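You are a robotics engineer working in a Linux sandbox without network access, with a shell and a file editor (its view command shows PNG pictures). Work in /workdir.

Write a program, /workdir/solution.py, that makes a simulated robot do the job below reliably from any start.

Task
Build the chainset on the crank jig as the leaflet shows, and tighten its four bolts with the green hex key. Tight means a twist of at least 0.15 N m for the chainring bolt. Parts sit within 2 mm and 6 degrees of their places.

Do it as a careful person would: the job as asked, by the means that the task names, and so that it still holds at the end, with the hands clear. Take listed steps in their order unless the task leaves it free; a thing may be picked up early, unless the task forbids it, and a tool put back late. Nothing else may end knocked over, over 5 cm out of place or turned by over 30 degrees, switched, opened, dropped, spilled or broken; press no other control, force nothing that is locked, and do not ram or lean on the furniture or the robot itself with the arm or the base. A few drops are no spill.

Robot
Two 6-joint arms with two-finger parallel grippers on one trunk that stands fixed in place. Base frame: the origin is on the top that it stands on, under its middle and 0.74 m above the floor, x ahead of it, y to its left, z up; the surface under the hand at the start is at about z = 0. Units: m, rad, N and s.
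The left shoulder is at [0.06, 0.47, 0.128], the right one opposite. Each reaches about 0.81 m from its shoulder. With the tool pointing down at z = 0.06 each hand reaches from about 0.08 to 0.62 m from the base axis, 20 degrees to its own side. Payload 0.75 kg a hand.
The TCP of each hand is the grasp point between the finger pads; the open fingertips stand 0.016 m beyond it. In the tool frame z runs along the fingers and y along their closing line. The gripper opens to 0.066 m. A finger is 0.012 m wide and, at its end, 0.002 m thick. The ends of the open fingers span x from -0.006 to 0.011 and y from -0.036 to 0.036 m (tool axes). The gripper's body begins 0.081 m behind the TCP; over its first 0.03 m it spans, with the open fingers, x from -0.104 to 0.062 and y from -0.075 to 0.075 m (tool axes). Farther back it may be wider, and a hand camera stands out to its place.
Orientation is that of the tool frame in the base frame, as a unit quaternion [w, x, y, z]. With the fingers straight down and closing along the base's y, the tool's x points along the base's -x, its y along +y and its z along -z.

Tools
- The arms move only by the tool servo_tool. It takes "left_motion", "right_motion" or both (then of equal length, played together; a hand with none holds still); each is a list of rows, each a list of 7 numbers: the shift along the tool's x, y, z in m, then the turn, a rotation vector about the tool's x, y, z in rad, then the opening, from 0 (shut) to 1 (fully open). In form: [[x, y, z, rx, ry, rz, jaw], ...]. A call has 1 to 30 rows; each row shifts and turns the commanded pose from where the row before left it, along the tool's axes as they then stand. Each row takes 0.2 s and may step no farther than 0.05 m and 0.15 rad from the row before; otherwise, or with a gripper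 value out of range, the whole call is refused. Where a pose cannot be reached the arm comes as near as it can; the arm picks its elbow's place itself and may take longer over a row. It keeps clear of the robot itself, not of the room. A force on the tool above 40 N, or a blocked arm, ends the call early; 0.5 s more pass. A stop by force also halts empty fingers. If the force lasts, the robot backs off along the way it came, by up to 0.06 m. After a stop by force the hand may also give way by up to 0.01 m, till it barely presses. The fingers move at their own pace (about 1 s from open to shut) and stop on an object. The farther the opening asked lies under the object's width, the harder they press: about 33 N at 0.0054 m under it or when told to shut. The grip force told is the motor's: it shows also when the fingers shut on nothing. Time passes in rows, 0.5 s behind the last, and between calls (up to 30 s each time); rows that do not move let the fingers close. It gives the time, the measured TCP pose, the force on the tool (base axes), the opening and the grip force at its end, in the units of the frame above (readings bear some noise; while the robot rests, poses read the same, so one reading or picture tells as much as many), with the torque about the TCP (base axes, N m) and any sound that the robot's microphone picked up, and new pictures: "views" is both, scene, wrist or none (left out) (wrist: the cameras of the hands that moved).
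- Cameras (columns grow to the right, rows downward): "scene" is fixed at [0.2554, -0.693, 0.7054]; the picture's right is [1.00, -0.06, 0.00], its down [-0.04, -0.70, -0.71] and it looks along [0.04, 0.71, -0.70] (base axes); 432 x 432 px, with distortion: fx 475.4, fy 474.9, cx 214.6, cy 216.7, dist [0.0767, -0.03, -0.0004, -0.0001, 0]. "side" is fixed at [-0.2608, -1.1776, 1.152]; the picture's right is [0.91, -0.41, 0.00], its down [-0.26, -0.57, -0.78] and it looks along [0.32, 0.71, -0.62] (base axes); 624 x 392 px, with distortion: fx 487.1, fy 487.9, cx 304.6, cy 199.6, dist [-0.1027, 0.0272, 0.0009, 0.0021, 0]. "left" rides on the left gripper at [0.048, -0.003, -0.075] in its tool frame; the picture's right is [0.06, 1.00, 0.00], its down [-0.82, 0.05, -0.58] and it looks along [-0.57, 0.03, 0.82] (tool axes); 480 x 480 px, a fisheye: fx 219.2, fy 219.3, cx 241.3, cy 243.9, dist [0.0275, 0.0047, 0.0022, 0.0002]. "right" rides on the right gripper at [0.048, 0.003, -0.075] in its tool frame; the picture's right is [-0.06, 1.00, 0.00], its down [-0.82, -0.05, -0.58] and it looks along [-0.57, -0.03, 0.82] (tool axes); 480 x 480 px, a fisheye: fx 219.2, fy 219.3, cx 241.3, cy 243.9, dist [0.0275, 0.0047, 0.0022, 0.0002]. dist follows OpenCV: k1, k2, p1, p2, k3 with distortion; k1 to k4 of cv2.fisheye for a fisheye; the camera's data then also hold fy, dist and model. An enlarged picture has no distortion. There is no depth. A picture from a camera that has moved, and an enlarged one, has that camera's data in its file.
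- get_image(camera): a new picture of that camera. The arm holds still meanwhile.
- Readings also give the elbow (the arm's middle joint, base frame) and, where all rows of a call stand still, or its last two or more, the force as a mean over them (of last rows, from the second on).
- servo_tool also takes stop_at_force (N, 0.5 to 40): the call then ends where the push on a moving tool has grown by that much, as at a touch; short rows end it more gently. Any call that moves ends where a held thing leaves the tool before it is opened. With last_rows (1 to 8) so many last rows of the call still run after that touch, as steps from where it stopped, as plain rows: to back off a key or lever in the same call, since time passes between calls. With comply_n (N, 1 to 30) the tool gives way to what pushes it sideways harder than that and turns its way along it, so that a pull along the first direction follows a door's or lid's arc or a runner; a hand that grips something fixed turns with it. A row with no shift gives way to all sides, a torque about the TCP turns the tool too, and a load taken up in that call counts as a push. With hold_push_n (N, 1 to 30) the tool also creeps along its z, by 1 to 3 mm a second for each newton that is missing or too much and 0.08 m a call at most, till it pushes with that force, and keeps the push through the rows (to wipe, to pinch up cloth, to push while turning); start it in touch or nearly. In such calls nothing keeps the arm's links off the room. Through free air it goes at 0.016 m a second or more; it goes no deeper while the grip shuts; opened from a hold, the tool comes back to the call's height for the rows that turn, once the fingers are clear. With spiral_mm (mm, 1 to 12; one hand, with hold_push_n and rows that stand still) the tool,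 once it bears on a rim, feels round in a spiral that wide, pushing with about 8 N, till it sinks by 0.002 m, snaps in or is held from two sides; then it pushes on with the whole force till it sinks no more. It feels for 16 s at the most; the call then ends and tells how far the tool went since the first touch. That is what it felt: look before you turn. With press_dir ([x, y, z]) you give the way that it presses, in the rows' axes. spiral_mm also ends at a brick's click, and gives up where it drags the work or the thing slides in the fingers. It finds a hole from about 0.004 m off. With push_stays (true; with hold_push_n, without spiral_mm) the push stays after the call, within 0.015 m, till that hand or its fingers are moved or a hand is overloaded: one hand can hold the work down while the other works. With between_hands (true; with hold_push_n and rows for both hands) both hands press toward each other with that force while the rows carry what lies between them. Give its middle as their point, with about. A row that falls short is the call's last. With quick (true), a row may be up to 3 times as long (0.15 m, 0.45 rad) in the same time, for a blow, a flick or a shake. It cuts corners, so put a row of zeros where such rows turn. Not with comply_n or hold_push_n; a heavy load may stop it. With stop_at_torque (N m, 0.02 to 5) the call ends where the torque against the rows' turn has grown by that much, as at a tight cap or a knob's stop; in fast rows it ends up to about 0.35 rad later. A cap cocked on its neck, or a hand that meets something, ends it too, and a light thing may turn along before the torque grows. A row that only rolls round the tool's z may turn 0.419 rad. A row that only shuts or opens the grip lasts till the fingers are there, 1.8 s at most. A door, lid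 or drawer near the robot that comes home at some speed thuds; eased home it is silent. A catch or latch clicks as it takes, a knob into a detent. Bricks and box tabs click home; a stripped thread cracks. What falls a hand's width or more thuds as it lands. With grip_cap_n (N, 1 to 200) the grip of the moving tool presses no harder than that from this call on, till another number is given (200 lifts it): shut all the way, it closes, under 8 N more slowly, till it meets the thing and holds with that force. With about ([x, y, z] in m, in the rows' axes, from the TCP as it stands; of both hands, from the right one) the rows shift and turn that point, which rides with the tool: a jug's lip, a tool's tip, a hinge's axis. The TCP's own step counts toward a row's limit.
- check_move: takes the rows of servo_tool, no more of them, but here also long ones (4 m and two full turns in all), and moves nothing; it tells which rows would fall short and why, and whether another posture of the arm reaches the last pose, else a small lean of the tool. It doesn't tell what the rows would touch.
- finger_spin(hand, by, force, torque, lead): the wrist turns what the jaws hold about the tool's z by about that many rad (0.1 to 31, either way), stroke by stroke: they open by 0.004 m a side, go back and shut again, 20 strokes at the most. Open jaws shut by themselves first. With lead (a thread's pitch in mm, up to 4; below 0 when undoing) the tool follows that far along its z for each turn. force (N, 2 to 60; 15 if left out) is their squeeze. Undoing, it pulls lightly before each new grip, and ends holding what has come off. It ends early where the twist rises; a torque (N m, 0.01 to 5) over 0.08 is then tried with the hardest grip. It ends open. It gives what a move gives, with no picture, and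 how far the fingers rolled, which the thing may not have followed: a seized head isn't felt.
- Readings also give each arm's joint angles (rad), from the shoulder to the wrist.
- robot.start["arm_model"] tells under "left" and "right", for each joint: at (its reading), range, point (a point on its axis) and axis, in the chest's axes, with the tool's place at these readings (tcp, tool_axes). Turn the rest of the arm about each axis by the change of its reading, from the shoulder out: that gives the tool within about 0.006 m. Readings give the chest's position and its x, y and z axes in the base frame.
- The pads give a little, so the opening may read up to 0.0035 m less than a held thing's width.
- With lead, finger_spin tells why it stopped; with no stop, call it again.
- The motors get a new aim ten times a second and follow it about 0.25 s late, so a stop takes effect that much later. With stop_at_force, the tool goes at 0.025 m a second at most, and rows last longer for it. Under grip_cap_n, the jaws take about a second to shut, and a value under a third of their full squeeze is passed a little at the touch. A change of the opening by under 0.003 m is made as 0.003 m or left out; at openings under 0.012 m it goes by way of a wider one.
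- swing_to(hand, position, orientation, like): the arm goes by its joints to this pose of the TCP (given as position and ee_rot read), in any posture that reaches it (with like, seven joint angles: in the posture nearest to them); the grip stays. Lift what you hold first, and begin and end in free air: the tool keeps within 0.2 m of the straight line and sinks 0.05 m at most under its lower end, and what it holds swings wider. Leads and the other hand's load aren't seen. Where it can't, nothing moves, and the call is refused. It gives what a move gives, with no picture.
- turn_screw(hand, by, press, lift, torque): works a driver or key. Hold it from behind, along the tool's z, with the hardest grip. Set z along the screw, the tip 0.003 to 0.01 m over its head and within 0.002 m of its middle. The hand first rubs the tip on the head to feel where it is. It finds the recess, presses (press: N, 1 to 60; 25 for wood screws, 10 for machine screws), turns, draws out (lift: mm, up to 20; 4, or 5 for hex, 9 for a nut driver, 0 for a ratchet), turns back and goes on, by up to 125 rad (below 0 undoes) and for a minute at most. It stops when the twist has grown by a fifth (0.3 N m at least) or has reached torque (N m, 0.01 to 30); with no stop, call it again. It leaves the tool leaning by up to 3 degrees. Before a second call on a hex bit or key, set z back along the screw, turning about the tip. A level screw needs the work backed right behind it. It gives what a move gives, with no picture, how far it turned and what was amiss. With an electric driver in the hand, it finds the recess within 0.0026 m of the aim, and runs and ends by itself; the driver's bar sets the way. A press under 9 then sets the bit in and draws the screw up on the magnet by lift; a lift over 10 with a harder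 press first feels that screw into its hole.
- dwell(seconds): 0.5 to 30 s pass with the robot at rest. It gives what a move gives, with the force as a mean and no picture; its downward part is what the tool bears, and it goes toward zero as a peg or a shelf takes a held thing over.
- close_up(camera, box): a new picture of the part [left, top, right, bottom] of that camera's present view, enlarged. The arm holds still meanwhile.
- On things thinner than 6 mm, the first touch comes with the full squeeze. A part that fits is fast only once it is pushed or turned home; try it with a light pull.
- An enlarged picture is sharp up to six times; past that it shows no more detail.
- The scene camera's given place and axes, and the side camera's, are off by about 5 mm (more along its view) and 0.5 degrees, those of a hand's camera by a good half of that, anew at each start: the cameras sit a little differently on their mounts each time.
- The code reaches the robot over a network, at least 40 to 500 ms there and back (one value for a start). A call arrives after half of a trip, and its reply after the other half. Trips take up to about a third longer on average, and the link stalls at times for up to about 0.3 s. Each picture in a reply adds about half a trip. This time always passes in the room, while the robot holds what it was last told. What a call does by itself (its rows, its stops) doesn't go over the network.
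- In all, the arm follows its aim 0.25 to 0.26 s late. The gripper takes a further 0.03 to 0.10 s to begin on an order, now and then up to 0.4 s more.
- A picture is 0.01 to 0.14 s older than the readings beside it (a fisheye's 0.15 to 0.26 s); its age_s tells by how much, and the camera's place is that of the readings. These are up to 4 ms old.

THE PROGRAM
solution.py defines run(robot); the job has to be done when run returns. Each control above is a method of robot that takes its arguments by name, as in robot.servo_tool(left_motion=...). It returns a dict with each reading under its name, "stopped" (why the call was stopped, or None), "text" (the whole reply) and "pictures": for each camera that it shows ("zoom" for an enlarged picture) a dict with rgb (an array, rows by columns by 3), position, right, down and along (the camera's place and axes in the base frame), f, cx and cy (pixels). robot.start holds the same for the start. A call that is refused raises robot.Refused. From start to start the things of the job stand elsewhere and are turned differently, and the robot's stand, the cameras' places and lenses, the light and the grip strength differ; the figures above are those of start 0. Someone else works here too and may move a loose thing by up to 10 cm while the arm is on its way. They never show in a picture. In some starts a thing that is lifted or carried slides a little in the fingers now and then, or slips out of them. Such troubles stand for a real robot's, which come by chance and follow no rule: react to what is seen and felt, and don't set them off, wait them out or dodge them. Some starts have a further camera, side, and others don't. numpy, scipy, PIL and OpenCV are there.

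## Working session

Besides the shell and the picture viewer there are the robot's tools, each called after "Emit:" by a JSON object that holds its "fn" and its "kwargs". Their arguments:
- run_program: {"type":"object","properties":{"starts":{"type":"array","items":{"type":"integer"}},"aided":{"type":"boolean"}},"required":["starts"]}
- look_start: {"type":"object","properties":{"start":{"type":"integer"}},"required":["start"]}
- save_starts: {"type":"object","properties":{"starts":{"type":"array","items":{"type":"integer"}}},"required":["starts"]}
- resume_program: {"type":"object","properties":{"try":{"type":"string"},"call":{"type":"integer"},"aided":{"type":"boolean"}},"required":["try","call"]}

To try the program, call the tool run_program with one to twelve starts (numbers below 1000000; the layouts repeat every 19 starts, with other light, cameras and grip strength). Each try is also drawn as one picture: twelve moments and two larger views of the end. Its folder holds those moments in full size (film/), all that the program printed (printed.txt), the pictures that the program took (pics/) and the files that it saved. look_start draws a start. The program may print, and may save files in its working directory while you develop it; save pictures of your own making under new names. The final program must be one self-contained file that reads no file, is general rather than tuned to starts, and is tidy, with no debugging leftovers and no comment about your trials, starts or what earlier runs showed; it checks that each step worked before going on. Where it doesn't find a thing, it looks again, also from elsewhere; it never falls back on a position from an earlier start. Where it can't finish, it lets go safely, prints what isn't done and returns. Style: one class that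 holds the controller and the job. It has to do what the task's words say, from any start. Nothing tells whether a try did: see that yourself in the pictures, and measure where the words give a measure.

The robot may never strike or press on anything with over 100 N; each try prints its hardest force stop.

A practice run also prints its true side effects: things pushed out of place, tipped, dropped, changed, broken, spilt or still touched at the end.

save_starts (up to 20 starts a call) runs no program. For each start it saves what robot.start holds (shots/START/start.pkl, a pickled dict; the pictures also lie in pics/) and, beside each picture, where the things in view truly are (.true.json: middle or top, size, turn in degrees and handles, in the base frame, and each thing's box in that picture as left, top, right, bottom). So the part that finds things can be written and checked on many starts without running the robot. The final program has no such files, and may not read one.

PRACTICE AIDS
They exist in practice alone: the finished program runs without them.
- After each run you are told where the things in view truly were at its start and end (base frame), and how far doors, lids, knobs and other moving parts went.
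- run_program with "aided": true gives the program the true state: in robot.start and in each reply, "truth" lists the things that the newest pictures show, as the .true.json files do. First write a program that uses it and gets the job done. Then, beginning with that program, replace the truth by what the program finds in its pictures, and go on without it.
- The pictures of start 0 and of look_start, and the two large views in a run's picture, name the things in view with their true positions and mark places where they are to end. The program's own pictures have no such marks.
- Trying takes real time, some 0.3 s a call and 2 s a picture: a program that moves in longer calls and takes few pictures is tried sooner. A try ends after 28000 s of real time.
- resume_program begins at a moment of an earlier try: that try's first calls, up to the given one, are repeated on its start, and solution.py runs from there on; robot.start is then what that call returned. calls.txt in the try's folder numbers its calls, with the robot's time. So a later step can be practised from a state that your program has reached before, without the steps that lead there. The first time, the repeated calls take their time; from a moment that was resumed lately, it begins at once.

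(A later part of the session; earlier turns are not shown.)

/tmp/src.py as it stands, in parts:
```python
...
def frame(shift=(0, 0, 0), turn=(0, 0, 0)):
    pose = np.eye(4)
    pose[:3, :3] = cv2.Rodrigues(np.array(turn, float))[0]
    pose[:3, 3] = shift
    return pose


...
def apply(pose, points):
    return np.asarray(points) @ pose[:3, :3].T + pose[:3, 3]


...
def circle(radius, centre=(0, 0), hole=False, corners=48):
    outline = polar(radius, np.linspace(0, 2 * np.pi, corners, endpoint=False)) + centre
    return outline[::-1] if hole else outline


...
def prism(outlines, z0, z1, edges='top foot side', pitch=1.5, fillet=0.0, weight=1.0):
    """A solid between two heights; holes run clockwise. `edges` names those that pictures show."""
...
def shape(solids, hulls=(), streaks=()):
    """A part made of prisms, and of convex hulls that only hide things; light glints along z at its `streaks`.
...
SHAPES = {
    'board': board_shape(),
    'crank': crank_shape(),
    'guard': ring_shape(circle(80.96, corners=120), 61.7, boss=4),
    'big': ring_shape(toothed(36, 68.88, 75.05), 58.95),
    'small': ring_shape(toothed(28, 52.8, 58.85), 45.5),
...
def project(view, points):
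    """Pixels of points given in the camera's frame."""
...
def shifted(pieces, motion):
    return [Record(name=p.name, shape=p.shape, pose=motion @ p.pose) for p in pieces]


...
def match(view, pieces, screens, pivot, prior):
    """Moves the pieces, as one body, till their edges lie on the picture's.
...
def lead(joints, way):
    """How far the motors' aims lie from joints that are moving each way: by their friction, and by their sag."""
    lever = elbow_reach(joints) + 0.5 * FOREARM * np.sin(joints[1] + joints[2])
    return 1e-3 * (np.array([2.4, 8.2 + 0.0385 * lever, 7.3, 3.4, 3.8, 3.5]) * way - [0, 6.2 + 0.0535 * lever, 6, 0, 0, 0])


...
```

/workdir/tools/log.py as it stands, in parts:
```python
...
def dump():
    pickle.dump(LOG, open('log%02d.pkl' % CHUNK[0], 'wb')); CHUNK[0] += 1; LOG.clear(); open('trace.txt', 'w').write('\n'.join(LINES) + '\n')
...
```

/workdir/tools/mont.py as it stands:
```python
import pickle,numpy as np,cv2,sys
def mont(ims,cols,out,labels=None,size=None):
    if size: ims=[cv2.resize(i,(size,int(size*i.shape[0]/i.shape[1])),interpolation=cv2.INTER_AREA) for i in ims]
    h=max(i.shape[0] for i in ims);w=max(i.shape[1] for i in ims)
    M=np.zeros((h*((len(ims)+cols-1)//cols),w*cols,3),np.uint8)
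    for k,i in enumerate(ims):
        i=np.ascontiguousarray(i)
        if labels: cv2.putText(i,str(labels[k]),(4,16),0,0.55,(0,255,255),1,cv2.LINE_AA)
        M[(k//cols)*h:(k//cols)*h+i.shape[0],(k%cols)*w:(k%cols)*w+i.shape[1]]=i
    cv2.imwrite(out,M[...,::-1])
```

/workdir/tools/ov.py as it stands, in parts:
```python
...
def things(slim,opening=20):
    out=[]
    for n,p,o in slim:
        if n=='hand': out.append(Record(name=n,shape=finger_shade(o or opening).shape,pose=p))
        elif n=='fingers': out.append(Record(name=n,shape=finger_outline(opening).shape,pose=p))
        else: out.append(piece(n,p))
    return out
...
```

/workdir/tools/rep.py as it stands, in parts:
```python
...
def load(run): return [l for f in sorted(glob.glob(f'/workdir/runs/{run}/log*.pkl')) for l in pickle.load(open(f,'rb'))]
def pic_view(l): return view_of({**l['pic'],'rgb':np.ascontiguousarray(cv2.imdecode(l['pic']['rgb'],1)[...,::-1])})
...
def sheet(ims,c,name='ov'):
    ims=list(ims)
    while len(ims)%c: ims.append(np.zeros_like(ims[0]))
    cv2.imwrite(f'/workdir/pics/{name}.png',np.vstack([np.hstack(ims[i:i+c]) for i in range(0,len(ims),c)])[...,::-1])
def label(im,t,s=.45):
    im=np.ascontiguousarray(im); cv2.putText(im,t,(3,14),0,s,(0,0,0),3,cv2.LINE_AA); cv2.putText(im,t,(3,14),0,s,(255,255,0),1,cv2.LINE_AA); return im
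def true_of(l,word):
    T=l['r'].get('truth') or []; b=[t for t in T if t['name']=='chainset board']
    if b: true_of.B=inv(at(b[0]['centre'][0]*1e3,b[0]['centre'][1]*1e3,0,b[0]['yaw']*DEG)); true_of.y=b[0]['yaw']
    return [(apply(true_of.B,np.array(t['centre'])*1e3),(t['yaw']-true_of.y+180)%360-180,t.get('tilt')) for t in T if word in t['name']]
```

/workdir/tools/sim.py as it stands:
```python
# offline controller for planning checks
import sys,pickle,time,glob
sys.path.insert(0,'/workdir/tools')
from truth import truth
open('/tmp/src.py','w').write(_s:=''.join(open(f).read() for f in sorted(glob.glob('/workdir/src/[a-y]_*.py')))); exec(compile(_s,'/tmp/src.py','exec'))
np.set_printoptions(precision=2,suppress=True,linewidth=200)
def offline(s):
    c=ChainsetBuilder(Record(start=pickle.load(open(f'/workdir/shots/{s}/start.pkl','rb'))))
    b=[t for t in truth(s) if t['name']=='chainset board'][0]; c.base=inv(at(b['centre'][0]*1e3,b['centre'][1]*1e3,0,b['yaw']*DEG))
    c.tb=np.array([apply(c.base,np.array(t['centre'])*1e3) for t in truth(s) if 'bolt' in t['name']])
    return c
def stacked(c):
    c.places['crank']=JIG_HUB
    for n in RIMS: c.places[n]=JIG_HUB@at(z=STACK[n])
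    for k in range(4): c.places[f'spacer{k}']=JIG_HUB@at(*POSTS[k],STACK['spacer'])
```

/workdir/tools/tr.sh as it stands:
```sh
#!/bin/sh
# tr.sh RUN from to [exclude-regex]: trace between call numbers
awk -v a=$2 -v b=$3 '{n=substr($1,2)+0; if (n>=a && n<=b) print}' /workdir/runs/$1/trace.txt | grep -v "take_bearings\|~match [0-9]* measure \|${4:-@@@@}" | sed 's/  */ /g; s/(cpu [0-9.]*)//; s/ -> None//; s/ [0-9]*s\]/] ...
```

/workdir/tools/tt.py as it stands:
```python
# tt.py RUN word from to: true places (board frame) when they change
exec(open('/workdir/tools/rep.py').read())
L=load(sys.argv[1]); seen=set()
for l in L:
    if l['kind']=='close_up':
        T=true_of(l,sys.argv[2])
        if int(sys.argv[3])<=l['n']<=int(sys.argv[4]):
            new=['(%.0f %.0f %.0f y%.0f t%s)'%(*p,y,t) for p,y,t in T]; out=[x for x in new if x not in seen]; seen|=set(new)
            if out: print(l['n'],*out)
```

View /workdir/pics/ov.png

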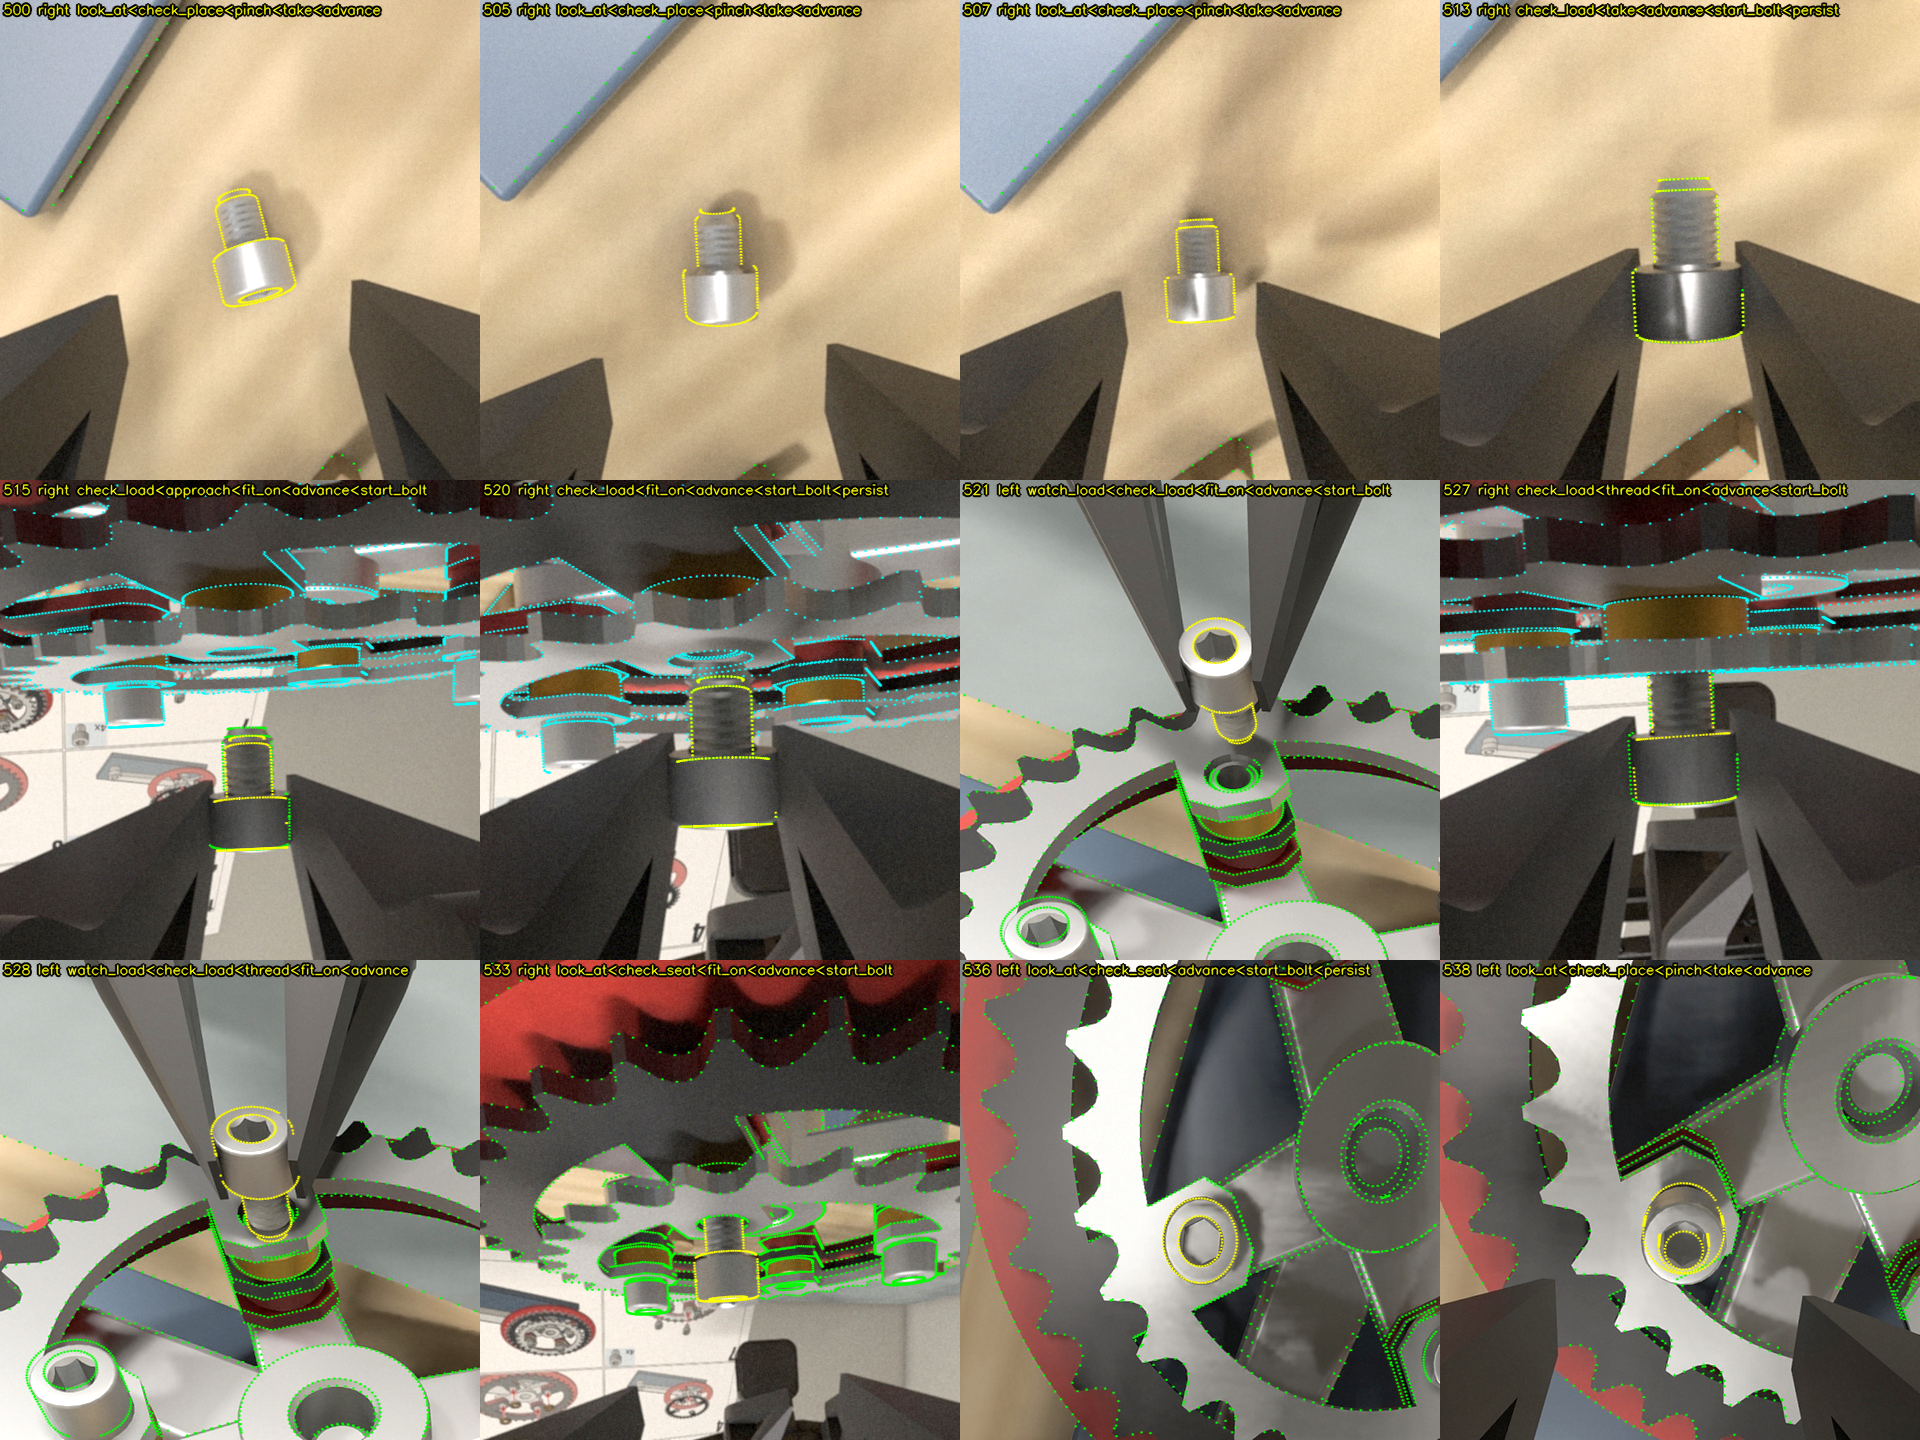

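```bash
cd /workdir && tools/tr.sh 022_start6 46 62 "measure_grip\|jaw"; python3 tools/tt.py 022_start6 "crank arm" 0 100; echo; tools/tr.sh 022_start3 418 433; python3 tools/tt.py 022_start3 bolt 400 450
```

```text
[47] grip crank [ 58.86 0.04 1.32 0.18 -165.4 -0.49]
[47] check_load left <-78.2 99.6 40.6 y0 t1.0> -> <-78.5 99.6 40.0 y0 t0.7> 
[47] >fit_on left ((<-35.0 -75.0 38.0 y0 t0.0> 0))
[47] >approach left ((<-35.0 -75.0 38.0 y0 t0.0> 0)) (0 3) 27
[48] HALT servo_tool stopped in row 6 (left hand): the held thing left the tool; the commanded pose is now the measured one play<steer<steer<travel<approach<fit_on
[48] MISHAP the left arm did not finish a move in travel
[48] >recover
[52] >search (crank) [-5.2 44.08 76.82] 50
[53] travel left <-9.3 -9.3 200.5 y122 t174.3> 
[53] hover [-8. 40. 12.] 280 0 -> left 
[54] measure left pic54 crank <-79.5 96.0 20.0 y0 t0.0> (3 3 8 0.08 0.08 0.05) -> (<-77.3 92.5 19.3 y1 t4.7> 0.47) 
[54] measure left pic54 crank <-77.4 90.3 42.0 y0 t0.0> (3 3 8 0.08 0.08 0.05) -> (<-77.2 92.6 19.5 y1 t3.9> 0.47) 
[54] measure left pic54 crank <-75.0 84.7 62.0 y0 t0.0> (3 3 8 0.08 0.08 0.05) -> (<-77.1 91.7 21.0 y1 t5.2> 0.47) 
[54] identify left pic54 crank [-8. 40. 12.] 150 -> (<-77.3 92.5 19.3 y1 t4.7> 0.47) 
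[55] travel left <-18.8 39.8 160.5 y-146 t174.3> 
[55] hover [-27.38 94.1 25.78] 240 0 -> left 
[56] measure left pic56 crank <-81.1 95.0 20.0 y0 t0.0> (3 3 8 0.08 0.08 0.05) -> (<-77.5 93.1 21.7 y1 t0.7> 0.50) 
[56] measure left pic56 crank <-78.9 87.1 42.0 y0 t0.0> (3 3 8 0.08 0.08 0.05) -> (<-77.5 93.0 21.8 y1 t0.7> 0.50) 
[56] measure left pic56 crank <-74.4 79.9 62.0 y0 t0.0> (3 3 8 0.08 0.08 0.05) -> (<-75.2 90.4 26.5 y-0 t4.9> 0.31) 
[56] identify left pic56 crank [-27.38 94.1 25.78] 50 -> (<-77.5 93.1 21.7 y1 t0.7> 0.50) 
[56] plan crank ((<-35.0 -75.0 38.0 y0 t0.0> 0)) inf -> pick(left crank cost 0.44 w22 gap5.0 tool<-20.6 94.4 36.4 y-179 t165.0>) 
[56] >take pick(left crank cost 0.44 w22 gap5.0 tool<-20.6 94.4 36.4 y-179 t165.0>)
[57] travel left <-20.6 94.4 78.4 y-179 t165.0> 
[58] measure left pic58 crank <-77.5 93.1 21.7 y1 t0.7> [3. 3. 0.5 0.01 0.01 0.06] -> (<-78.2 93.5 21.2 y1 t0.2> 0.53) 
[60] measure left pic60 crank <-78.2 93.5 21.2 y1 t0.2> [0.7 0.7 0.3 0.01 0.01 0.02] -> (<-78.1 93.6 20.9 y1 t0.4> 0.53) 
4 (-4 100 37 y0 t0)
47 (-7 100 55 y0 t0)
54 (-6 95 37 y1 t0)
69 (-7 96 60 y1 t0)
71 (36 -74 78 y0 t1)
73 (36 -74 73 y0 t0)
76 (35 -75 62 y0 t0)
81 (36 -75 55 y0 t0)

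[418] travel left <-374.7 149.9 220.5 y-97 t179.9> 
[419] travel right <344.7 -115.2 71.1 y-51 t180.0> 
[420] measure right pic420 bolt2 <337.6 -106.4 18.5 y-50 t90.0> (0.40 0.40 0.20 0.02 0.02 0.06) -> (<338.3 -106.6 19.1 y-53 t89.4> 0.40) 
[420] identify right pic420 bolt2 [ 344.84 -115.39 18.43] 7.50 -> (<338.3 -106.6 19.1 y-53 t89.4> 0.52) 
[422] measure right pic422 bolt2 <337.6 -106.3 18.5 y-50 t90.0> (0.40 0.40 0.20 0.02 0.02 0.06) -> (<338.3 -106.6 18.8 y-53 t89.3> 0.46) 
[422] identify right pic422 bolt2 [ 345. -115.34 19.2 ] 1.75 -> (<338.3 -106.6 18.8 y-53 t89.3> 0.51) 
[425] settle right True 2 [-3.01 5.01 9.63]
[427] sink right 2 [ 0.61 -2.42 -0.26] F (-0.40 -0.30 -0.30)
[428] jaw right 0 -> 11.90 F 25.80
[430] ~match 430 measure_grip bolt2 score 0.50 n 211 strain 0.94 [-0.63 0.1 -0.05 0.03 -1.44 0.62]
[430] ~match 430 measure_grip bolt2 score 0.50 n 210 strain 0.94 [-0.7 0.24 0.1 -4.01 -1.48 0.55]
[430] grip bolt2 [ -13.88 -0.08 9.99 -126.09 -0.65 -127.82]
[430] check_load right <337.5 -109.9 43.2 y-53 t87.9> -> <337.2 -109.4 43.6 y-54 t89.4> 
[430] =start_bolt False
[430] >start_bolt bolt2
[430] >lay_down right ((<-150.3 1.2 18.5 y20 t90.0> 0.23) ..312)
[430] >approach right ((<-150.3 1.2 18.5 y20 t90.0> 0.23) ..312) (0 1 2.50) 14
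[431] travel right <22.7 55.1 42.7 y1 t179.2> 
[432] ~match 432 measure_grip bolt2 score 0.23 n 206 strain 1.03 [-0.33 -0.35 0.69 0.57 0.02 -0.73]
[432] ~match 432 measure_grip bolt2 score 0.25 n 179 strain 1.97 [-3.57 0.01 4.22 0.18 8.86 2.35]
[432] ~match 432 measure_grip bolt2 score 0.23 n 173 strain 1.15 [-1.09 0.08 1.91 -2.8 0.44 3.49]
[432] ~match 432 measure_grip bolt2 score 0.23 n 212 strain 2.65 [-7.68 -0.21 5.18 0.28 -7.18 -1.39]
[432] ~match 432 measure_grip bolt2 score 0.22 n 160 strain 2.82 [ -0.83 0.11 1.44 -0.14 -19.54 3.18]
[432] ~match 432 measure_grip bolt2 score 0.23 n 100 strain 3.54 [-1.32 0.01 12.5 1.51 8.8 0.3 ]
[432] ~match 432 measure_grip bolt2 score 0.29 n 135 strain 3.42 [ 2.11 0.53 4.8 4.24 21.53 1.1 ]
[432] ~match 432 measure_grip bolt2 score 0.18 n 124 strain 3.51 [-2.53 -0.18 12.86 0.5 2.81 1.94]
[432] MISHAP bolt2 is not to be seen in the fingers in measure_grip
[432] >recover
400 (338 73 18 y135 t90) (62 -147 18 y98 t90) (-8 -47 73 y-55 t0) (345 -115 18 y-145 t89)
406 (-8 -48 72 y-6 t0)
415 (-8 -47 71 y-156 t0)
430 (343 -118 44 y-147 t89)
432 (21 57 31 y-92 t89)
437 (22 57 33 y-91 t90)
442 (19 56 32 y-92 t90)
447 (20 55 32 y-91 t90)
```

```bash
cd /workdir && tools/tr.sh 022_start1 380 421 "measure \|jaw\|travel"; python3 tools/tt.py 022_start1 bolt 380 450; tools/tr.sh 022_start2 432 463 "measure \|jaw\|travel\|measure_grip"; python3 tools/tt.py 022_start2 bolt 432 470
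```

```text
[382] identify right pic382 bolt2 [ 325.92 -153.68 18.08] 7.50 -> (<329.2 -167.9 6.6 y-14 t90.1> 0.16) 
[382] MISHAP bolt2 is no longer where it was in take
[382] >recover
[385] >start_bolt bolt2
[385] >search (bolt2) [ 325.92 -153.68 18.08] 50
[386] hover [ 328. -152. 12.] 280 0 -> right 
[388] identify right pic388 bolt2 [ 337.79 -100.95 17. ] 10 -> (<325.2 -98.0 18.1 y-15 t89.4> 0.50) 
[389] identify right pic389 bolt2 [149.46 -36.26 30.5 ] 10 -> (<152.2 -50.2 19.6 y97 t89.4> 0.25) 
[390] hover [ 335.86 -100.88 18.17] 190 0 -> right 
[391] identify right pic391 bolt2 [ 335.86 -100.88 18.17] 12 -> (<327.6 -98.0 15.7 y-15 t76.3> 0.47) 
[391] =start_bolt False
[391] >start_bolt bolt2
[391] plan bolt2 ((<-61.9 -101.9 69.0 y0 t0.0> 0) ..36) 4 -> pick(right bolt2 cost 0.26 w13 gap5.0 tool<349.5 -103.8 28.4 y165 t150.0>) 
[391] >take pick(right bolt2 cost 0.26 w13 gap5.0 tool<349.5 -103.8 28.4 y165 t150.0>)
[393] identify right pic393 bolt2 [ 337.94 -100.76 18.36] 7.50 -> (<326.4 -98.5 18.5 y-15 t89.1> 0.53) 
[395] identify right pic395 bolt2 [ 336.98 -101.33 18.66] 1.75 -> (<326.6 -98.5 18.9 y-15 t91.1> 0.56) 
[397] settle right True 1 [0.44 5. 9.99]
[398] sink right 1 [ 0.64 0.83 -0.02] F (-4.90 -0.90 6.90)
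[401] ~match 401 measure_grip bolt2 score 0.33 n 204 strain 1.61 [-0.24 -0.02 0.1 0.1 -3.63 -0.26]
[401] ~match 401 measure_grip bolt2 score 0.33 n 203 strain 0.53 [-0.25 -0.03 0.12 -0.2 -3.69 -0.43]
[401] ~match 401 measure_grip bolt2 score 0.39 n 117 strain 2.16 [ -1.66 0.21 2.93 0.42 -14.12 -1.03]
[401] ~match 401 measure_grip bolt2 score 0.32 n 194 strain 3.11 [-1.04 -0.36 2.53 -2.64 21.3 1.71]
[401] ~match 401 measure_grip bolt2 score 0.17 n 99 strain 2.50 [ -2.4 -0.06 7.35 0.56 -10.47 -0.09]
[401] ~match 401 measure_grip bolt2 score 0.20 n 151 strain 3.08 [ 1.59 0.44 5.39 -4.91 -17.83 1.04]
[401] ~match 401 measure_grip bolt2 score 0.20 n 158 strain 2.67 [-3.41 0.21 2.91 -0.07 14.63 5.8 ]
[401] ~match 401 measure_grip bolt2 score 0.18 n 146 strain 1.64 [ 2.9 0.49 1.19 -4.11 0.2 -4.8 ]
[401] grip bolt2 [ 14.8 -0.07 21.18 -0.6 -112.94 -1.16]
[401] check_load right <328.2 -96.1 43.6 y-15 t91.0> -> <328.5 -96.2 41.4 y-14 t97.0> 
[401] =start_bolt False
[401] >start_bolt bolt2
[401] >fit_on right ((<-61.9 -101.9 69.0 y0 t0.0> 0) ..36)
[401] >approach right ((<-61.9 -101.9 69.0 y0 t0.0> 0) ..36) (0) 16
[404] ~match 404 measure_grip bolt2 score 0.59 n 186 strain 2.56 [ 0.35 -0.43 1.02 -0.6 -4.59 1.57]
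[404] ~match 404 measure_grip bolt2 score 0.40 n 197 strain 1.68 [ 1.68 -0.24 -1.72 -0.65 -11.18 0.04]
[404] grip bolt2 [ 14.42 -0.09 23.1 0.61 -117.53 0.43]
[404] check_load right <-61.9 -101.9 71.0 y120 t0.0> -> <-64.6 -105.8 82.4 y120 t5.7> 
[404] =approach place(0.11 <-61.9 -101.9 69.0 y120 t0.0> drop 0)
[406] stand_by left True [-112.16 124.64 122.58]
[407] ~match 407 measure_grip bolt2 score 0.51 n 193 strain 0.71 [ 0.35 -0.25 -0.56 -0.06 -0.31 0.34]
[407] ~match 407 measure_grip bolt2 score 0.51 n 193 strain 0.26 [ 0.4 -0.24 -0.65 0.06 -0.33 0.47]
[407] grip bolt2 [ 14.71 -0.27 22.6 0.92 -117.84 0.72]
[408] ~match 408 watch_load bolt2 score 0.44 n 203 strain 2.92 [-3.77 1.52 -0.27 0.37 -4.07 -1.79]
[408] check_load right <-61.9 -101.9 71.0 y120 t0.0> -> <-60.5 -106.3 77.2 y120 t4.7> 
[408] >thread right <-61.9 -101.9 71.0 y120 t0.0> 1.00 0.01
[411] settle right True 3 [-0.66 0.09 4.15]
[413] sink right 2 [-0.48 -0.54 2.55] F (-0.90 -5.20 6.10)
[414] ~match 414 measure_grip bolt2 score 0.58 n 139 strain 3.93 [-1.2 0.29 3.64 -0.8 4.42 1.49]
[414] ~match 414 measure_grip bolt2 score 0.60 n 136 strain 1.48 [-1.71 0.2 4.64 -0.16 4.27 1.67]
[414] grip bolt2 [ 14.96 0.34 22.54 0.37 -117.48 1.01]
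[415] ~match 415 watch_load bolt2 score 0.48 n 190 strain 3.13 [-3.18 0.9 -1.56 1.37 -6.25 -0.89]
[415] check_load right <-61.9 -101.9 71.0 y120 t0.0> True -> <-62.3 -101.9 69.0 y119 t1.6> 
[415] =thread True
[416] >let_go right
[420] check_seat right bolt2 <-61.9 -101.9 69.0 y120 t0.0> -> False 
[420] =fit_on True
[420] =start_bolt False
[420] >start_bolt bolt2
382 (-134 -116 18 y15 t89) (16 21 18 y23 t89) (335 -103 18 y-105 t90) (-9 -48 71 y-180 t0)
401 (337 -100 43 y-106 t89)
404 (-63 -109 92 y-16 t8)
407 (-61 -106 86 y-16 t3)
414 (-62 -101 78 y-18 t0)
420 (-62 -102 78 y-18 t0)
436 (-61 -101 103 y-18 t1)
445 (-84 54 21 y5 t0)
[432] identify right pic432 bolt0 [ 250.91 -184.31 8. ] 1.75 -> (<263.3 -187.3 3.5 y159 t69.5> 0.45) 
[435] settle right True 2 [-5.22 0.45 9.36]
[439] sink right 4 [-1.03 -1.72 0.87] F (0.40 0.10 0.60)
[442] grip bolt0 [ 16.81 -0.1 16.31 -0.5 -109.95 -0.57]
[442] check_load right <263.0 -189.7 29.2 y158 t69.4> -> <263.1 -189.6 29.2 y159 t70.0> 
[442] =start_bolt False
[442] >start_bolt bolt0
[442] >fit_on right ((<-8.1 -48.1 69.0 y0 t0.0> 0) ..36)
[442] >approach right ((<-8.1 -48.1 69.0 y0 t0.0> 0) ..36) (0) 16
[445] grip bolt0 [ 16.33 -0.15 17.41 -0.62 -112.23 -0.42]
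[445] check_load right <-8.1 -48.1 71.0 y-120 t0.0> -> <-8.7 -51.2 76.9 y-120 t1.3> 
[445] =approach place(0.10 <-8.1 -48.1 69.0 y-120 t0.0> drop 0)
[448] stand_by left True [ -76.71 -147.69 126.95]
[449] grip bolt0 [ 16.47 -0.25 17.34 -0.92 -112.33 -0.69]
[450] ~match 450 watch_load bolt0 score 0.46 n 163 strain 1.33 [-3.36 0.32 2.35 -0.4 1.93 1.91]
[450] check_load right <-8.1 -48.1 71.0 y-120 t0.0> -> <-8.5 -46.6 76.0 y-121 t2.8> 
[450] >thread right <-8.1 -48.1 71.0 y-120 t0.0> 1.00 0.01
[453] settle right True 3 [-0.83 0.19 2.77]
[455] sink right 2 [-0.39 -0.05 3.1 ] F (-1.90 -3.20 6.70)
[456] grip bolt0 [ 16.68 0.22 17.2 0.57 -113.08 0.85]
[457] ~match 457 watch_load bolt0 score 0.58 n 150 strain 1.14 [-5.2 0.22 3.43 0.02 0.91 0.5 ]
[457] check_load right <-8.1 -48.1 71.0 y-120 t0.0> True -> <-8.5 -48.5 69.1 y-119 t1.8> 
[457] =thread True
[458] >let_go right
[462] check_seat right bolt0 <-8.1 -48.1 69.0 y-120 t0.0> -> False 
[462] =fit_on True
[462] =start_bolt False
[462] >start_bolt bolt0
432 (257 -181 6 y-92 t71) (115 36 18 y160 t90) (334 -116 18 y-109 t90) (148 -177 6 y-55 t89)
442 (257 -184 32 y-93 t71)
445 (-7 -50 86 y15 t2)
449 (-7 -46 85 y14 t4)
456 (-7 -48 78 y16 t0)
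```

```bash
cd /workdir && cat > /tmp/t.py <<'EOF'
exec(open('/workdir/tools/ov.py').read().split('if __name__')[0])
S=[]
for s in (0,1,2,3,4):
    L=load(f'022_start{s}'); P={l['n']:l for l in L if l['kind']=='close_up'}; done=set()
    for l in L:
        if l['kind']=='close_up': l['T']=true_of(l,'bolt')
        if l['kind']=='match' and len(l['pieces'])==1 and l['pieces'][0][0].startswith('bolt') and l['n'] not in done:
            done.add(l['n']); S.append((s,P[l['n']],l))
pickle.dump(S,open('/tmp/boltpics.pkl','wb')); print(len(S))
import collections; print(collections.Counter('<'.join(m['by'].split('<')[:3]) for s,p,m in S))
ims=[]
for s,n in ((0,513),(0,520),(0,521),(0,533),(0,536),(3,432),(1,401),(1,408),(1,420),(2,450),(2,457),(2,462)):
    _,p,m=[x for x in S if x[0]==s and x[1]['n']==n][0]; v=pic_view(p); pose=m['m']['motion']@m['pieces'][0][1]; c=apply(pose,(0,0,10)); u=project(v,c); h=v.f[0]*13/c[2]
    M=np.array([[150/h,0,150-u[0]*150/h],[0,150/h,150-u[1]*150/h]]); im=cv2.warpAffine(v.rgb,M,(300,300),flags=cv2.INTER_CUBIC)
    ims.append(label((255*(im/np.percentile(im,99.5)).clip(0,1)**.8).astype(np.uint8),f'{s} {n} {m["m"]["score"]:.2f}'))
sheet(ims,4)
EOF
python3 /tmp/t.py
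```

```text
456
Counter({'measure<identify<suspects': 179, 'measure<check_place<check_height': 65, 'measure<identify<check_place': 48, 'measure<identify<search': 34, 'measure_grip<check_load<approach': 26, 'measure_grip<check_load<take': 18, 'measure_grip<check_load<thread': 18, 'watch_load<check_load<thread': 18, 'measure_grip<check_load<fit_on': 14, 'watch_load<check_load<fit_on': 14, 'measure<check_seat<fit_on': 11, 'measure<check_seat<advance': 8, 'watch_load<check_load<approach': 3})
```

View /workdir/pics/ov.png

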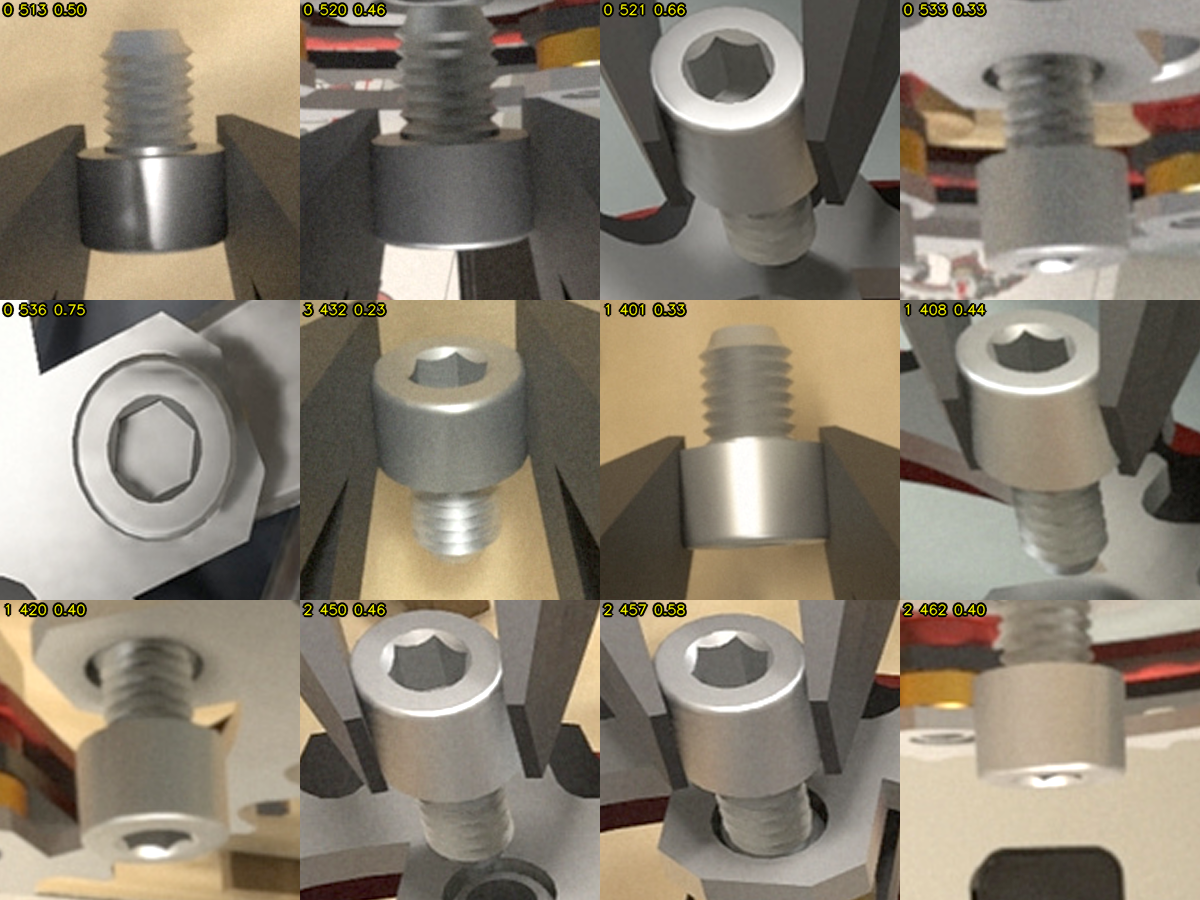

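```bash
cd /workdir && cat > /tmp/b.py <<'EOF'
exec(open('/workdir/tools/ov.py').read().split('if __name__')[0])
S=pickle.load(open('/tmp/boltpics.pkl','rb'))
def cat(m):
    b=m['by']
    return 'lie' if 'identify<check_place' in b else 'grip' if 'measure_grip' in b else 'watch' if 'watch' in b else 'seat' if 'check_seat' in b else 'height' if 'check_height' in b else None
bad={0:537,1:424,2:468,4:574,3:999}
S=[x for x in S if cat(x[2]) and x[1]['n']<bad[x[0]]]
G={k:[x for x in S if cat(x[2])==k] for k in ('lie','grip','watch','seat','height')}
G={k:v[::max(1,len(v)//14)] for k,v in G.items()}
for v in G.values():
    for s,p,m in v: p['view']=pic_view(p); m['scr']=things(m['screens'])
def reslope(v,sig,chroma,csig):
    smooth=cv2.GaussianBlur(v.rgb.astype(np.float32),(0,0),sig)
    light=cv2.blur(cv2.dilate(smooth,np.ones((7,7))),(3,3))+np.float32(.2*np.percentile(smooth,75)+6)
    sl=[cv2.Scharr(smooth,cv2.CV_32F,*o,scale=1/32)/light for o in ((1,0),(0,1))]
    sl=[s+chroma*cv2.GaussianBlur(s-s.mean(2,keepdims=True),(0,0),csig) for s in sl] if chroma>=0 else [s.mean(2,keepdims=True)-chroma*cv2.GaussianBlur(s-s.mean(2,keepdims=True),(0,0),csig) for s in sl]
    v.slopes=sl; v.grain=np.percentile(np.sqrt((sl[0]**2+sl[1]**2).mean(2)),35); v.faint=.006+2*v.grain
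def ev(neg=True):
    out=''; tot=[]
    for k,v in G.items():
        pos,ng,dep=[],[],[]
        for s,p,m in v:
            r=match(p['view'],things(m['pieces']),m['scr'],m['pivot'],m['prior']); pos.append(r.score)
            if neg:
                for d in ((17,0,0),(-12,-12,0)):
                    T=frame(d); ng.append(match(p['view'],shifted(things(m['pieces']),T),[],T@m['pivot'],m['prior']).score)
        tot+=pos; out+=f' | {k} {np.percentile(pos,10):.2f} {np.mean(pos):.2f}'+(f' n {np.mean(ng):.2f} {np.percentile(ng,95):.2f}' if neg else '')
    return '%.3f'%np.mean(tot)+out
def model(R=6.5,fil=.8,sock=3.85,sh=3.8,tip=2.85,ch=1.2,shw=.5,top=18,neck=10):
    return shape([prism([circle(tip)],0,ch,'foot',.5,weight=.7),prism([circle(sh)],ch,neck,'foot side',.5,fillet=.6,weight=shw),
      prism([circle(R)],neck,top-4,'foot side',.5),prism([circle(R),circle(4.5,hole=True)],top-4,top,'top side',.5,fillet=fil),prism([circle(5.2),circle(sock,hole=True)],top-4,top,'top',.5)])
def setv(*a):
    for v in G.values():
        for s,p,m in v: reslope(p['view'],*a)
EOF
cat > /tmp/t.py <<'EOF'
exec(open('/tmp/b.py').read())
print({k:len(v) for k,v in G.items()})
if sys.argv[1]=='a':
  print('old',ev())
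  SHAPES['bolt']=model()
  for a in ((1,0,1),(1,2,1),(1,-3,1),(1.4,0,1),(1.4,-3,1),(1.4,-4,1.4),(1.8,-3,1)):
    setv(*a); print(a,ev(),flush=True)
else:
  setv(1.3,-3,1)
  for kw in ({},dict(R=6.35),dict(R=6.65),dict(fil=.59),dict(fil=1.1),dict(sock=3.6),dict(sock=4.05),dict(sh=3.6),dict(sh=4),dict(tip=2.6),dict(tip=3.1),dict(ch=1.8),dict(top=17.7),dict(neck=10.3),dict(shw=.2)):
    SHAPES['bolt']=model(**kw); print(kw,ev(False),flush=True)
EOF
export OMP_NUM_THREADS=1 OPENBLAS_NUM_THREADS=1; python3 /tmp/t.py a > /tmp/o1 & sleep 3; python3 /tmp/t.py b > /tmp/o2; wait; cat /tmp/o1 /tmp/o2
```

```text
{'lie': 16, 'grip': 15, 'watch': 18, 'seat': 15, 'height': 16}
old 0.478 | lie 0.29 0.38 n 0.07 0.17 | grip 0.36 0.46 n 0.14 0.30 | watch 0.42 0.51 n 0.11 0.17 | seat 0.37 0.54 n 0.20 0.39 | height 0.43 0.51 n 0.09 0.17
(1, 0, 1) 0.486 | lie 0.26 0.38 n 0.07 0.13 | grip 0.37 0.45 n 0.14 0.27 | watch 0.45 0.55 n 0.11 0.15 | seat 0.38 0.52 n 0.19 0.34 | height 0.45 0.52 n 0.09 0.17
(1, 2, 1) 0.476 | lie 0.29 0.39 n 0.06 0.13 | grip 0.34 0.44 n 0.14 0.26 | watch 0.46 0.57 n 0.11 0.14 | seat 0.35 0.50 n 0.18 0.33 | height 0.40 0.48 n 0.09 0.17
(1, -3, 1) 0.480 | lie 0.30 0.39 n 0.06 0.13 | grip 0.35 0.44 n 0.13 0.26 | watch 0.47 0.57 n 0.11 0.14 | seat 0.35 0.50 n 0.18 0.33 | height 0.41 0.49 n 0.09 0.17
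(1.4, 0, 1) 0.455 | lie 0.25 0.35 n 0.07 0.13 | grip 0.35 0.44 n 0.13 0.25 | watch 0.44 0.51 n 0.10 0.14 | seat 0.34 0.48 n 0.19 0.37 | height 0.41 0.48 n 0.09 0.17
(1.4, -3, 1) 0.449 | lie 0.29 0.37 n 0.06 0.13 | grip 0.33 0.42 n 0.13 0.25 | watch 0.45 0.53 n 0.10 0.15 | seat 0.33 0.46 n 0.19 0.36 | height 0.36 0.45 n 0.08 0.16
(1.4, -4, 1.4) 0.446 | lie 0.29 0.37 n 0.06 0.13 | grip 0.33 0.42 n 0.13 0.26 | watch 0.46 0.53 n 0.10 0.15 | seat 0.32 0.45 n 0.18 0.36 | height 0.35 0.44 n 0.08 0.16
(1.8, -3, 1) 0.415 | lie 0.26 0.35 n 0.06 0.13 | grip 0.32 0.41 n 0.12 0.24 | watch 0.41 0.48 n 0.10 0.14 | seat 0.29 0.42 n 0.19 0.36 | height 0.32 0.41 n 0.08 0.15
{'lie': 16, 'grip': 15, 'watch': 18, 'seat': 15, 'height': 16}
{} 0.458 | lie 0.30 0.38 | grip 0.33 0.43 | watch 0.46 0.55 | seat 0.33 0.47 | height 0.38 0.46
{'R': 6.35} 0.438 | lie 0.28 0.35 | grip 0.33 0.43 | watch 0.42 0.50 | seat 0.31 0.50 | height 0.33 0.41
{'R': 6.65} 0.466 | lie 0.29 0.37 | grip 0.36 0.43 | watch 0.47 0.57 | seat 0.32 0.47 | height 0.38 0.47
{'fil': 0.59} 0.454 | lie 0.29 0.36 | grip 0.33 0.42 | watch 0.46 0.55 | seat 0.32 0.47 | height 0.37 0.45
{'fil': 1.1} 0.452 | lie 0.29 0.38 | grip 0.33 0.43 | watch 0.45 0.52 | seat 0.33 0.48 | height 0.36 0.45
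{'sock': 3.6} 0.475 | lie 0.30 0.38 | grip 0.33 0.43 | watch 0.51 0.60 | seat 0.33 0.48 | height 0.39 0.47
{'sock': 4.05} 0.438 | lie 0.30 0.37 | grip 0.33 0.42 | watch 0.40 0.46 | seat 0.33 0.51 | height 0.34 0.43
{'sh': 3.6} 0.452 | lie 0.30 0.38 | grip 0.34 0.42 | watch 0.45 0.53 | seat 0.32 0.46 | height 0.38 0.46
{'sh': 4} 0.455 | lie 0.29 0.37 | grip 0.34 0.43 | watch 0.44 0.54 | seat 0.34 0.46 | height 0.38 0.46
{'tip': 2.6} 0.461 | lie 0.30 0.38 | grip 0.34 0.43 | watch 0.47 0.55 | seat 0.33 0.47 | height 0.38 0.46
{'tip': 3.1} 0.450 | lie 0.29 0.37 | grip 0.32 0.42 | watch 0.44 0.53 | seat 0.33 0.47 | height 0.38 0.46
{'ch': 1.8} 0.456 | lie 0.31 0.38 | grip 0.34 0.43 | watch 0.45 0.53 | seat 0.33 0.47 | height 0.38 0.46
{'top': 17.7} 0.437 | lie 0.28 0.36 | grip 0.33 0.42 | watch 0.40 0.48 | seat 0.32 0.47 | height 0.36 0.45
{'neck': 10.3} 0.439 | lie 0.28 0.36 | grip 0.35 0.42 | watch 0.41 0.49 | seat 0.32 0.47 | height 0.36 0.45
{'shw': 0.2} 0.467 | lie 0.31 0.39 | grip 0.37 0.45 | watch 0.45 0.54 | seat 0.34 0.47 | height 0.38 0.46
```

```bash
cd /workdir && cat > /tmp/t.py <<'EOF'
exec(open('/tmp/b.py').read())
base=dict(sock=3.6,shw=.3,tip=2.7,ch=1.5)
T=({},dict(R=6.4),dict(R=6.6),dict(fil=.6),dict(fil=1.0),dict(sock=3.45),dict(sock=3.7),dict(sh=3.7),dict(sh=3.9),dict(tip=2.5),dict(tip=2.9),dict(ch=1.9),dict(ch=1.1),dict(top=17.85),dict(top=18.15),dict(top=18.3),dict(neck=9.85),dict(neck=9.7))
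for kw in T[int(sys.argv[1])::2]:
    SHAPES['bolt']=model(**{**base,**kw}); print(kw,ev(False),flush=True)
EOF
export OMP_NUM_THREADS=1 OPENBLAS_NUM_THREADS=1; python3 /tmp/t.py 0 > /tmp/o1 & sleep 3; python3 /tmp/t.py 1 > /tmp/o2; wait; cat /tmp/o1 /tmp/o2
```

```text
{} 0.509 | lie 0.28 0.40 | grip 0.39 0.48 | watch 0.51 0.60 | seat 0.38 0.53 | height 0.46 0.53
{'R': 6.6} 0.512 | lie 0.28 0.40 | grip 0.39 0.48 | watch 0.51 0.61 | seat 0.37 0.52 | height 0.47 0.54
{'fil': 1.0} 0.509 | lie 0.28 0.40 | grip 0.39 0.49 | watch 0.50 0.60 | seat 0.38 0.53 | height 0.46 0.52
{'sock': 3.7} 0.510 | lie 0.28 0.40 | grip 0.39 0.48 | watch 0.48 0.60 | seat 0.38 0.53 | height 0.47 0.54
{'sh': 3.9} 0.514 | lie 0.28 0.39 | grip 0.39 0.48 | watch 0.53 0.62 | seat 0.38 0.53 | height 0.46 0.53
{'tip': 2.9} 0.508 | lie 0.28 0.39 | grip 0.39 0.48 | watch 0.51 0.60 | seat 0.38 0.53 | height 0.46 0.53
{'ch': 1.1} 0.510 | lie 0.28 0.39 | grip 0.39 0.48 | watch 0.50 0.60 | seat 0.38 0.53 | height 0.46 0.53
{'top': 18.15} 0.514 | lie 0.28 0.39 | grip 0.39 0.49 | watch 0.55 0.62 | seat 0.37 0.53 | height 0.46 0.53
{'neck': 9.85} 0.508 | lie 0.27 0.39 | grip 0.37 0.48 | watch 0.51 0.60 | seat 0.37 0.53 | height 0.46 0.53
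{'R': 6.4} 0.497 | lie 0.27 0.38 | grip 0.38 0.48 | watch 0.50 0.59 | seat 0.37 0.52 | height 0.44 0.51
{'fil': 0.6} 0.511 | lie 0.28 0.39 | grip 0.39 0.48 | watch 0.53 0.61 | seat 0.38 0.52 | height 0.46 0.53
{'sock': 3.45} 0.499 | lie 0.28 0.40 | grip 0.39 0.48 | watch 0.48 0.57 | seat 0.38 0.52 | height 0.43 0.51
{'sh': 3.7} 0.507 | lie 0.28 0.40 | grip 0.40 0.48 | watch 0.50 0.59 | seat 0.38 0.52 | height 0.46 0.53
{'tip': 2.5} 0.509 | lie 0.28 0.39 | grip 0.39 0.48 | watch 0.51 0.60 | seat 0.38 0.53 | height 0.46 0.53
{'ch': 1.9} 0.505 | lie 0.28 0.39 | grip 0.39 0.48 | watch 0.49 0.59 | seat 0.38 0.53 | height 0.46 0.53
{'top': 17.85} 0.502 | lie 0.28 0.39 | grip 0.38 0.48 | watch 0.49 0.57 | seat 0.38 0.53 | height 0.46 0.53
{'top': 18.3} 0.507 | lie 0.26 0.37 | grip 0.38 0.48 | watch 0.55 0.61 | seat 0.36 0.53 | height 0.47 0.53
{'neck': 9.7} 0.500 | lie 0.26 0.36 | grip 0.35 0.47 | watch 0.51 0.59 | seat 0.37 0.53 | height 0.47 0.53
```

```bash
cd /workdir && cat > /tmp/t.py <<'EOF'
exec(open('/workdir/tools/rep.py').read())
D={}
for s in (0,1,2,3,4,6):
    L=load(f'022_start{s}'); by={l['n']:l['by'] for l in L if l['kind']=='servo_tool'}
    for side in ('left','right'):
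        S=[{**l,'stack':by[l['n']]} for l in L if l['kind']=='steer' and l['side']==side]; D[s,side]=S
        out=''
        for name in ('settle','sink<pinch','slide','travel'):
            X=[l for l in S if name in l['stack'] and (l['free'] or name[0:2]=='si')]
            j=1
            way=np.array([np.sign((l['aim']-l['droop']-l['goal']-lead(l['goal'],np.zeros(6))).round(4)) for l in X]); e=np.array([l['q']-l['goal'] for l in X])*1e3
            for j in ((1,2) if name=='settle' else (1,)):
                out+=' | %s%d'%(name[:3],j)+''.join(' %+.1f±%.1f'%(e[way[:,j]==w,j].mean(),e[way[:,j]==w,j].std()) if (way[:,j]==w).any() else '     -   ' for w in (1,-1))
        print(s,side[0],out)
pickle.dump(D,open('/tmp/steers.pkl','wb'))
EOF
python3 /tmp/t.py; grep -h "settle" runs/022_start*/trace.txt | awk '{print $5,$6}' | sort | uniq -c
```

```text
0 l  | set1 -1.5±0.1 -0.2±2.0 | set2 -0.8±3.6 +0.4±0.0 | sin1 +1.8±5.4 +5.1±2.5 | sli1 -5.2±17.3 +1.6±5.2 | tra1 +0.0±21.8 -3.8±29.7
0 r  | set1 +1.6±2.8 -5.9±2.6 | set2 +3.1±2.8 -4.4±6.0 | sin1 -0.5±3.4 -3.1±2.3 | sli1 +1.2±2.4 -2.9±3.5 | tra1 +3.4±4.3 -1.2±4.7
1 l  | set1 +1.6±0.0 +0.1±3.8 | set2 -2.1±5.0 -1.8±5.3 | sin1 -0.4±4.1 -1.7±0.7 | sli1 -2.0±4.4 +1.8±4.8 | tra1 +1.7±7.7 -1.3±3.8
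1 r  | set1 +0.5±3.3 -2.5±3.3 | set2 +0.5±4.8 -5.1±5.2 | sin1 +2.0±1.3 -2.3±2.4 | sli1 +0.8±2.8 -1.0±3.8 | tra1 +1.3±4.1 -1.4±3.9
2 l  | set1     -    +1.7±2.0 | set2 -1.4±4.1 +2.5±1.9 | sin1 -2.1±3.8 -4.2±0.0 | sli1 -0.4±4.0 -0.4±5.1 | tra1 +1.1±5.7 +0.0±2.5
2 r  | set1 -1.8±1.3 -1.5±3.7 | set2 -1.3±4.5 -5.5±2.9 | sin1 -3.6±2.9     -    | sli1 +0.3±3.0 -0.1±3.7 | tra1 +1.9±4.6 -1.0±3.6
3 l  | set1 +1.7±3.4 -1.4±3.0 | set2 +3.1±2.3 -1.5±3.4 | sin1 -1.5±2.4     -    | sli1 -0.1±2.9 +1.7±5.2 | tra1 -0.4±5.7 -0.7±3.7
3 r  | set1 -0.4±2.0 -0.9±5.0 | set2 -1.6±5.2 +2.2±5.1 | sin1 +1.0±5.3 +3.1±1.4 | sli1 +1.2±3.6 -2.1±3.3 | tra1 +2.0±4.4 -5.5±4.3
4 l  | set1 -3.3±0.0 -0.3±3.0 | set2 +1.5±4.5 -1.7±3.2 | sin1 +1.8±2.1 +2.2±0.0 | sli1 +0.8±3.1 +3.0±2.6 | tra1 +3.2±4.4 -3.8±3.1
4 r  | set1 +1.0±1.5 -0.8±2.9 | set2 +0.0±3.4 +2.2±3.0 | sin1 -0.3±3.0 +2.8±1.3 | sli1 -0.6±2.8 +0.1±4.0 | tra1 +0.2±4.4 +2.7±4.9
6 l  | set1 +0.4±2.8 -4.1±2.2 | set2 -0.5±3.8     -    | sin1 +1.2±4.0 +1.0±0.0 | sli1 +0.2±4.2 -1.3±2.9 | tra1 -1.2±8.0 -4.7±1.8
6 r  | set1 -12.0±10.0 -1.2±8.5 | set2 -0.0±4.4 -3.2±1.5 | sin1 -28.9±23.6 -0.4±3.4 | sli1 -10.1±20.9 -0.8±5.0 | tra1 -3.6±14.4 +1.1±9.2
      7 False 3
      2 False 4
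     11 False 5
     19 True 0
     76 True 1
     44 True 2
     26 True 3
      4 True 4
```

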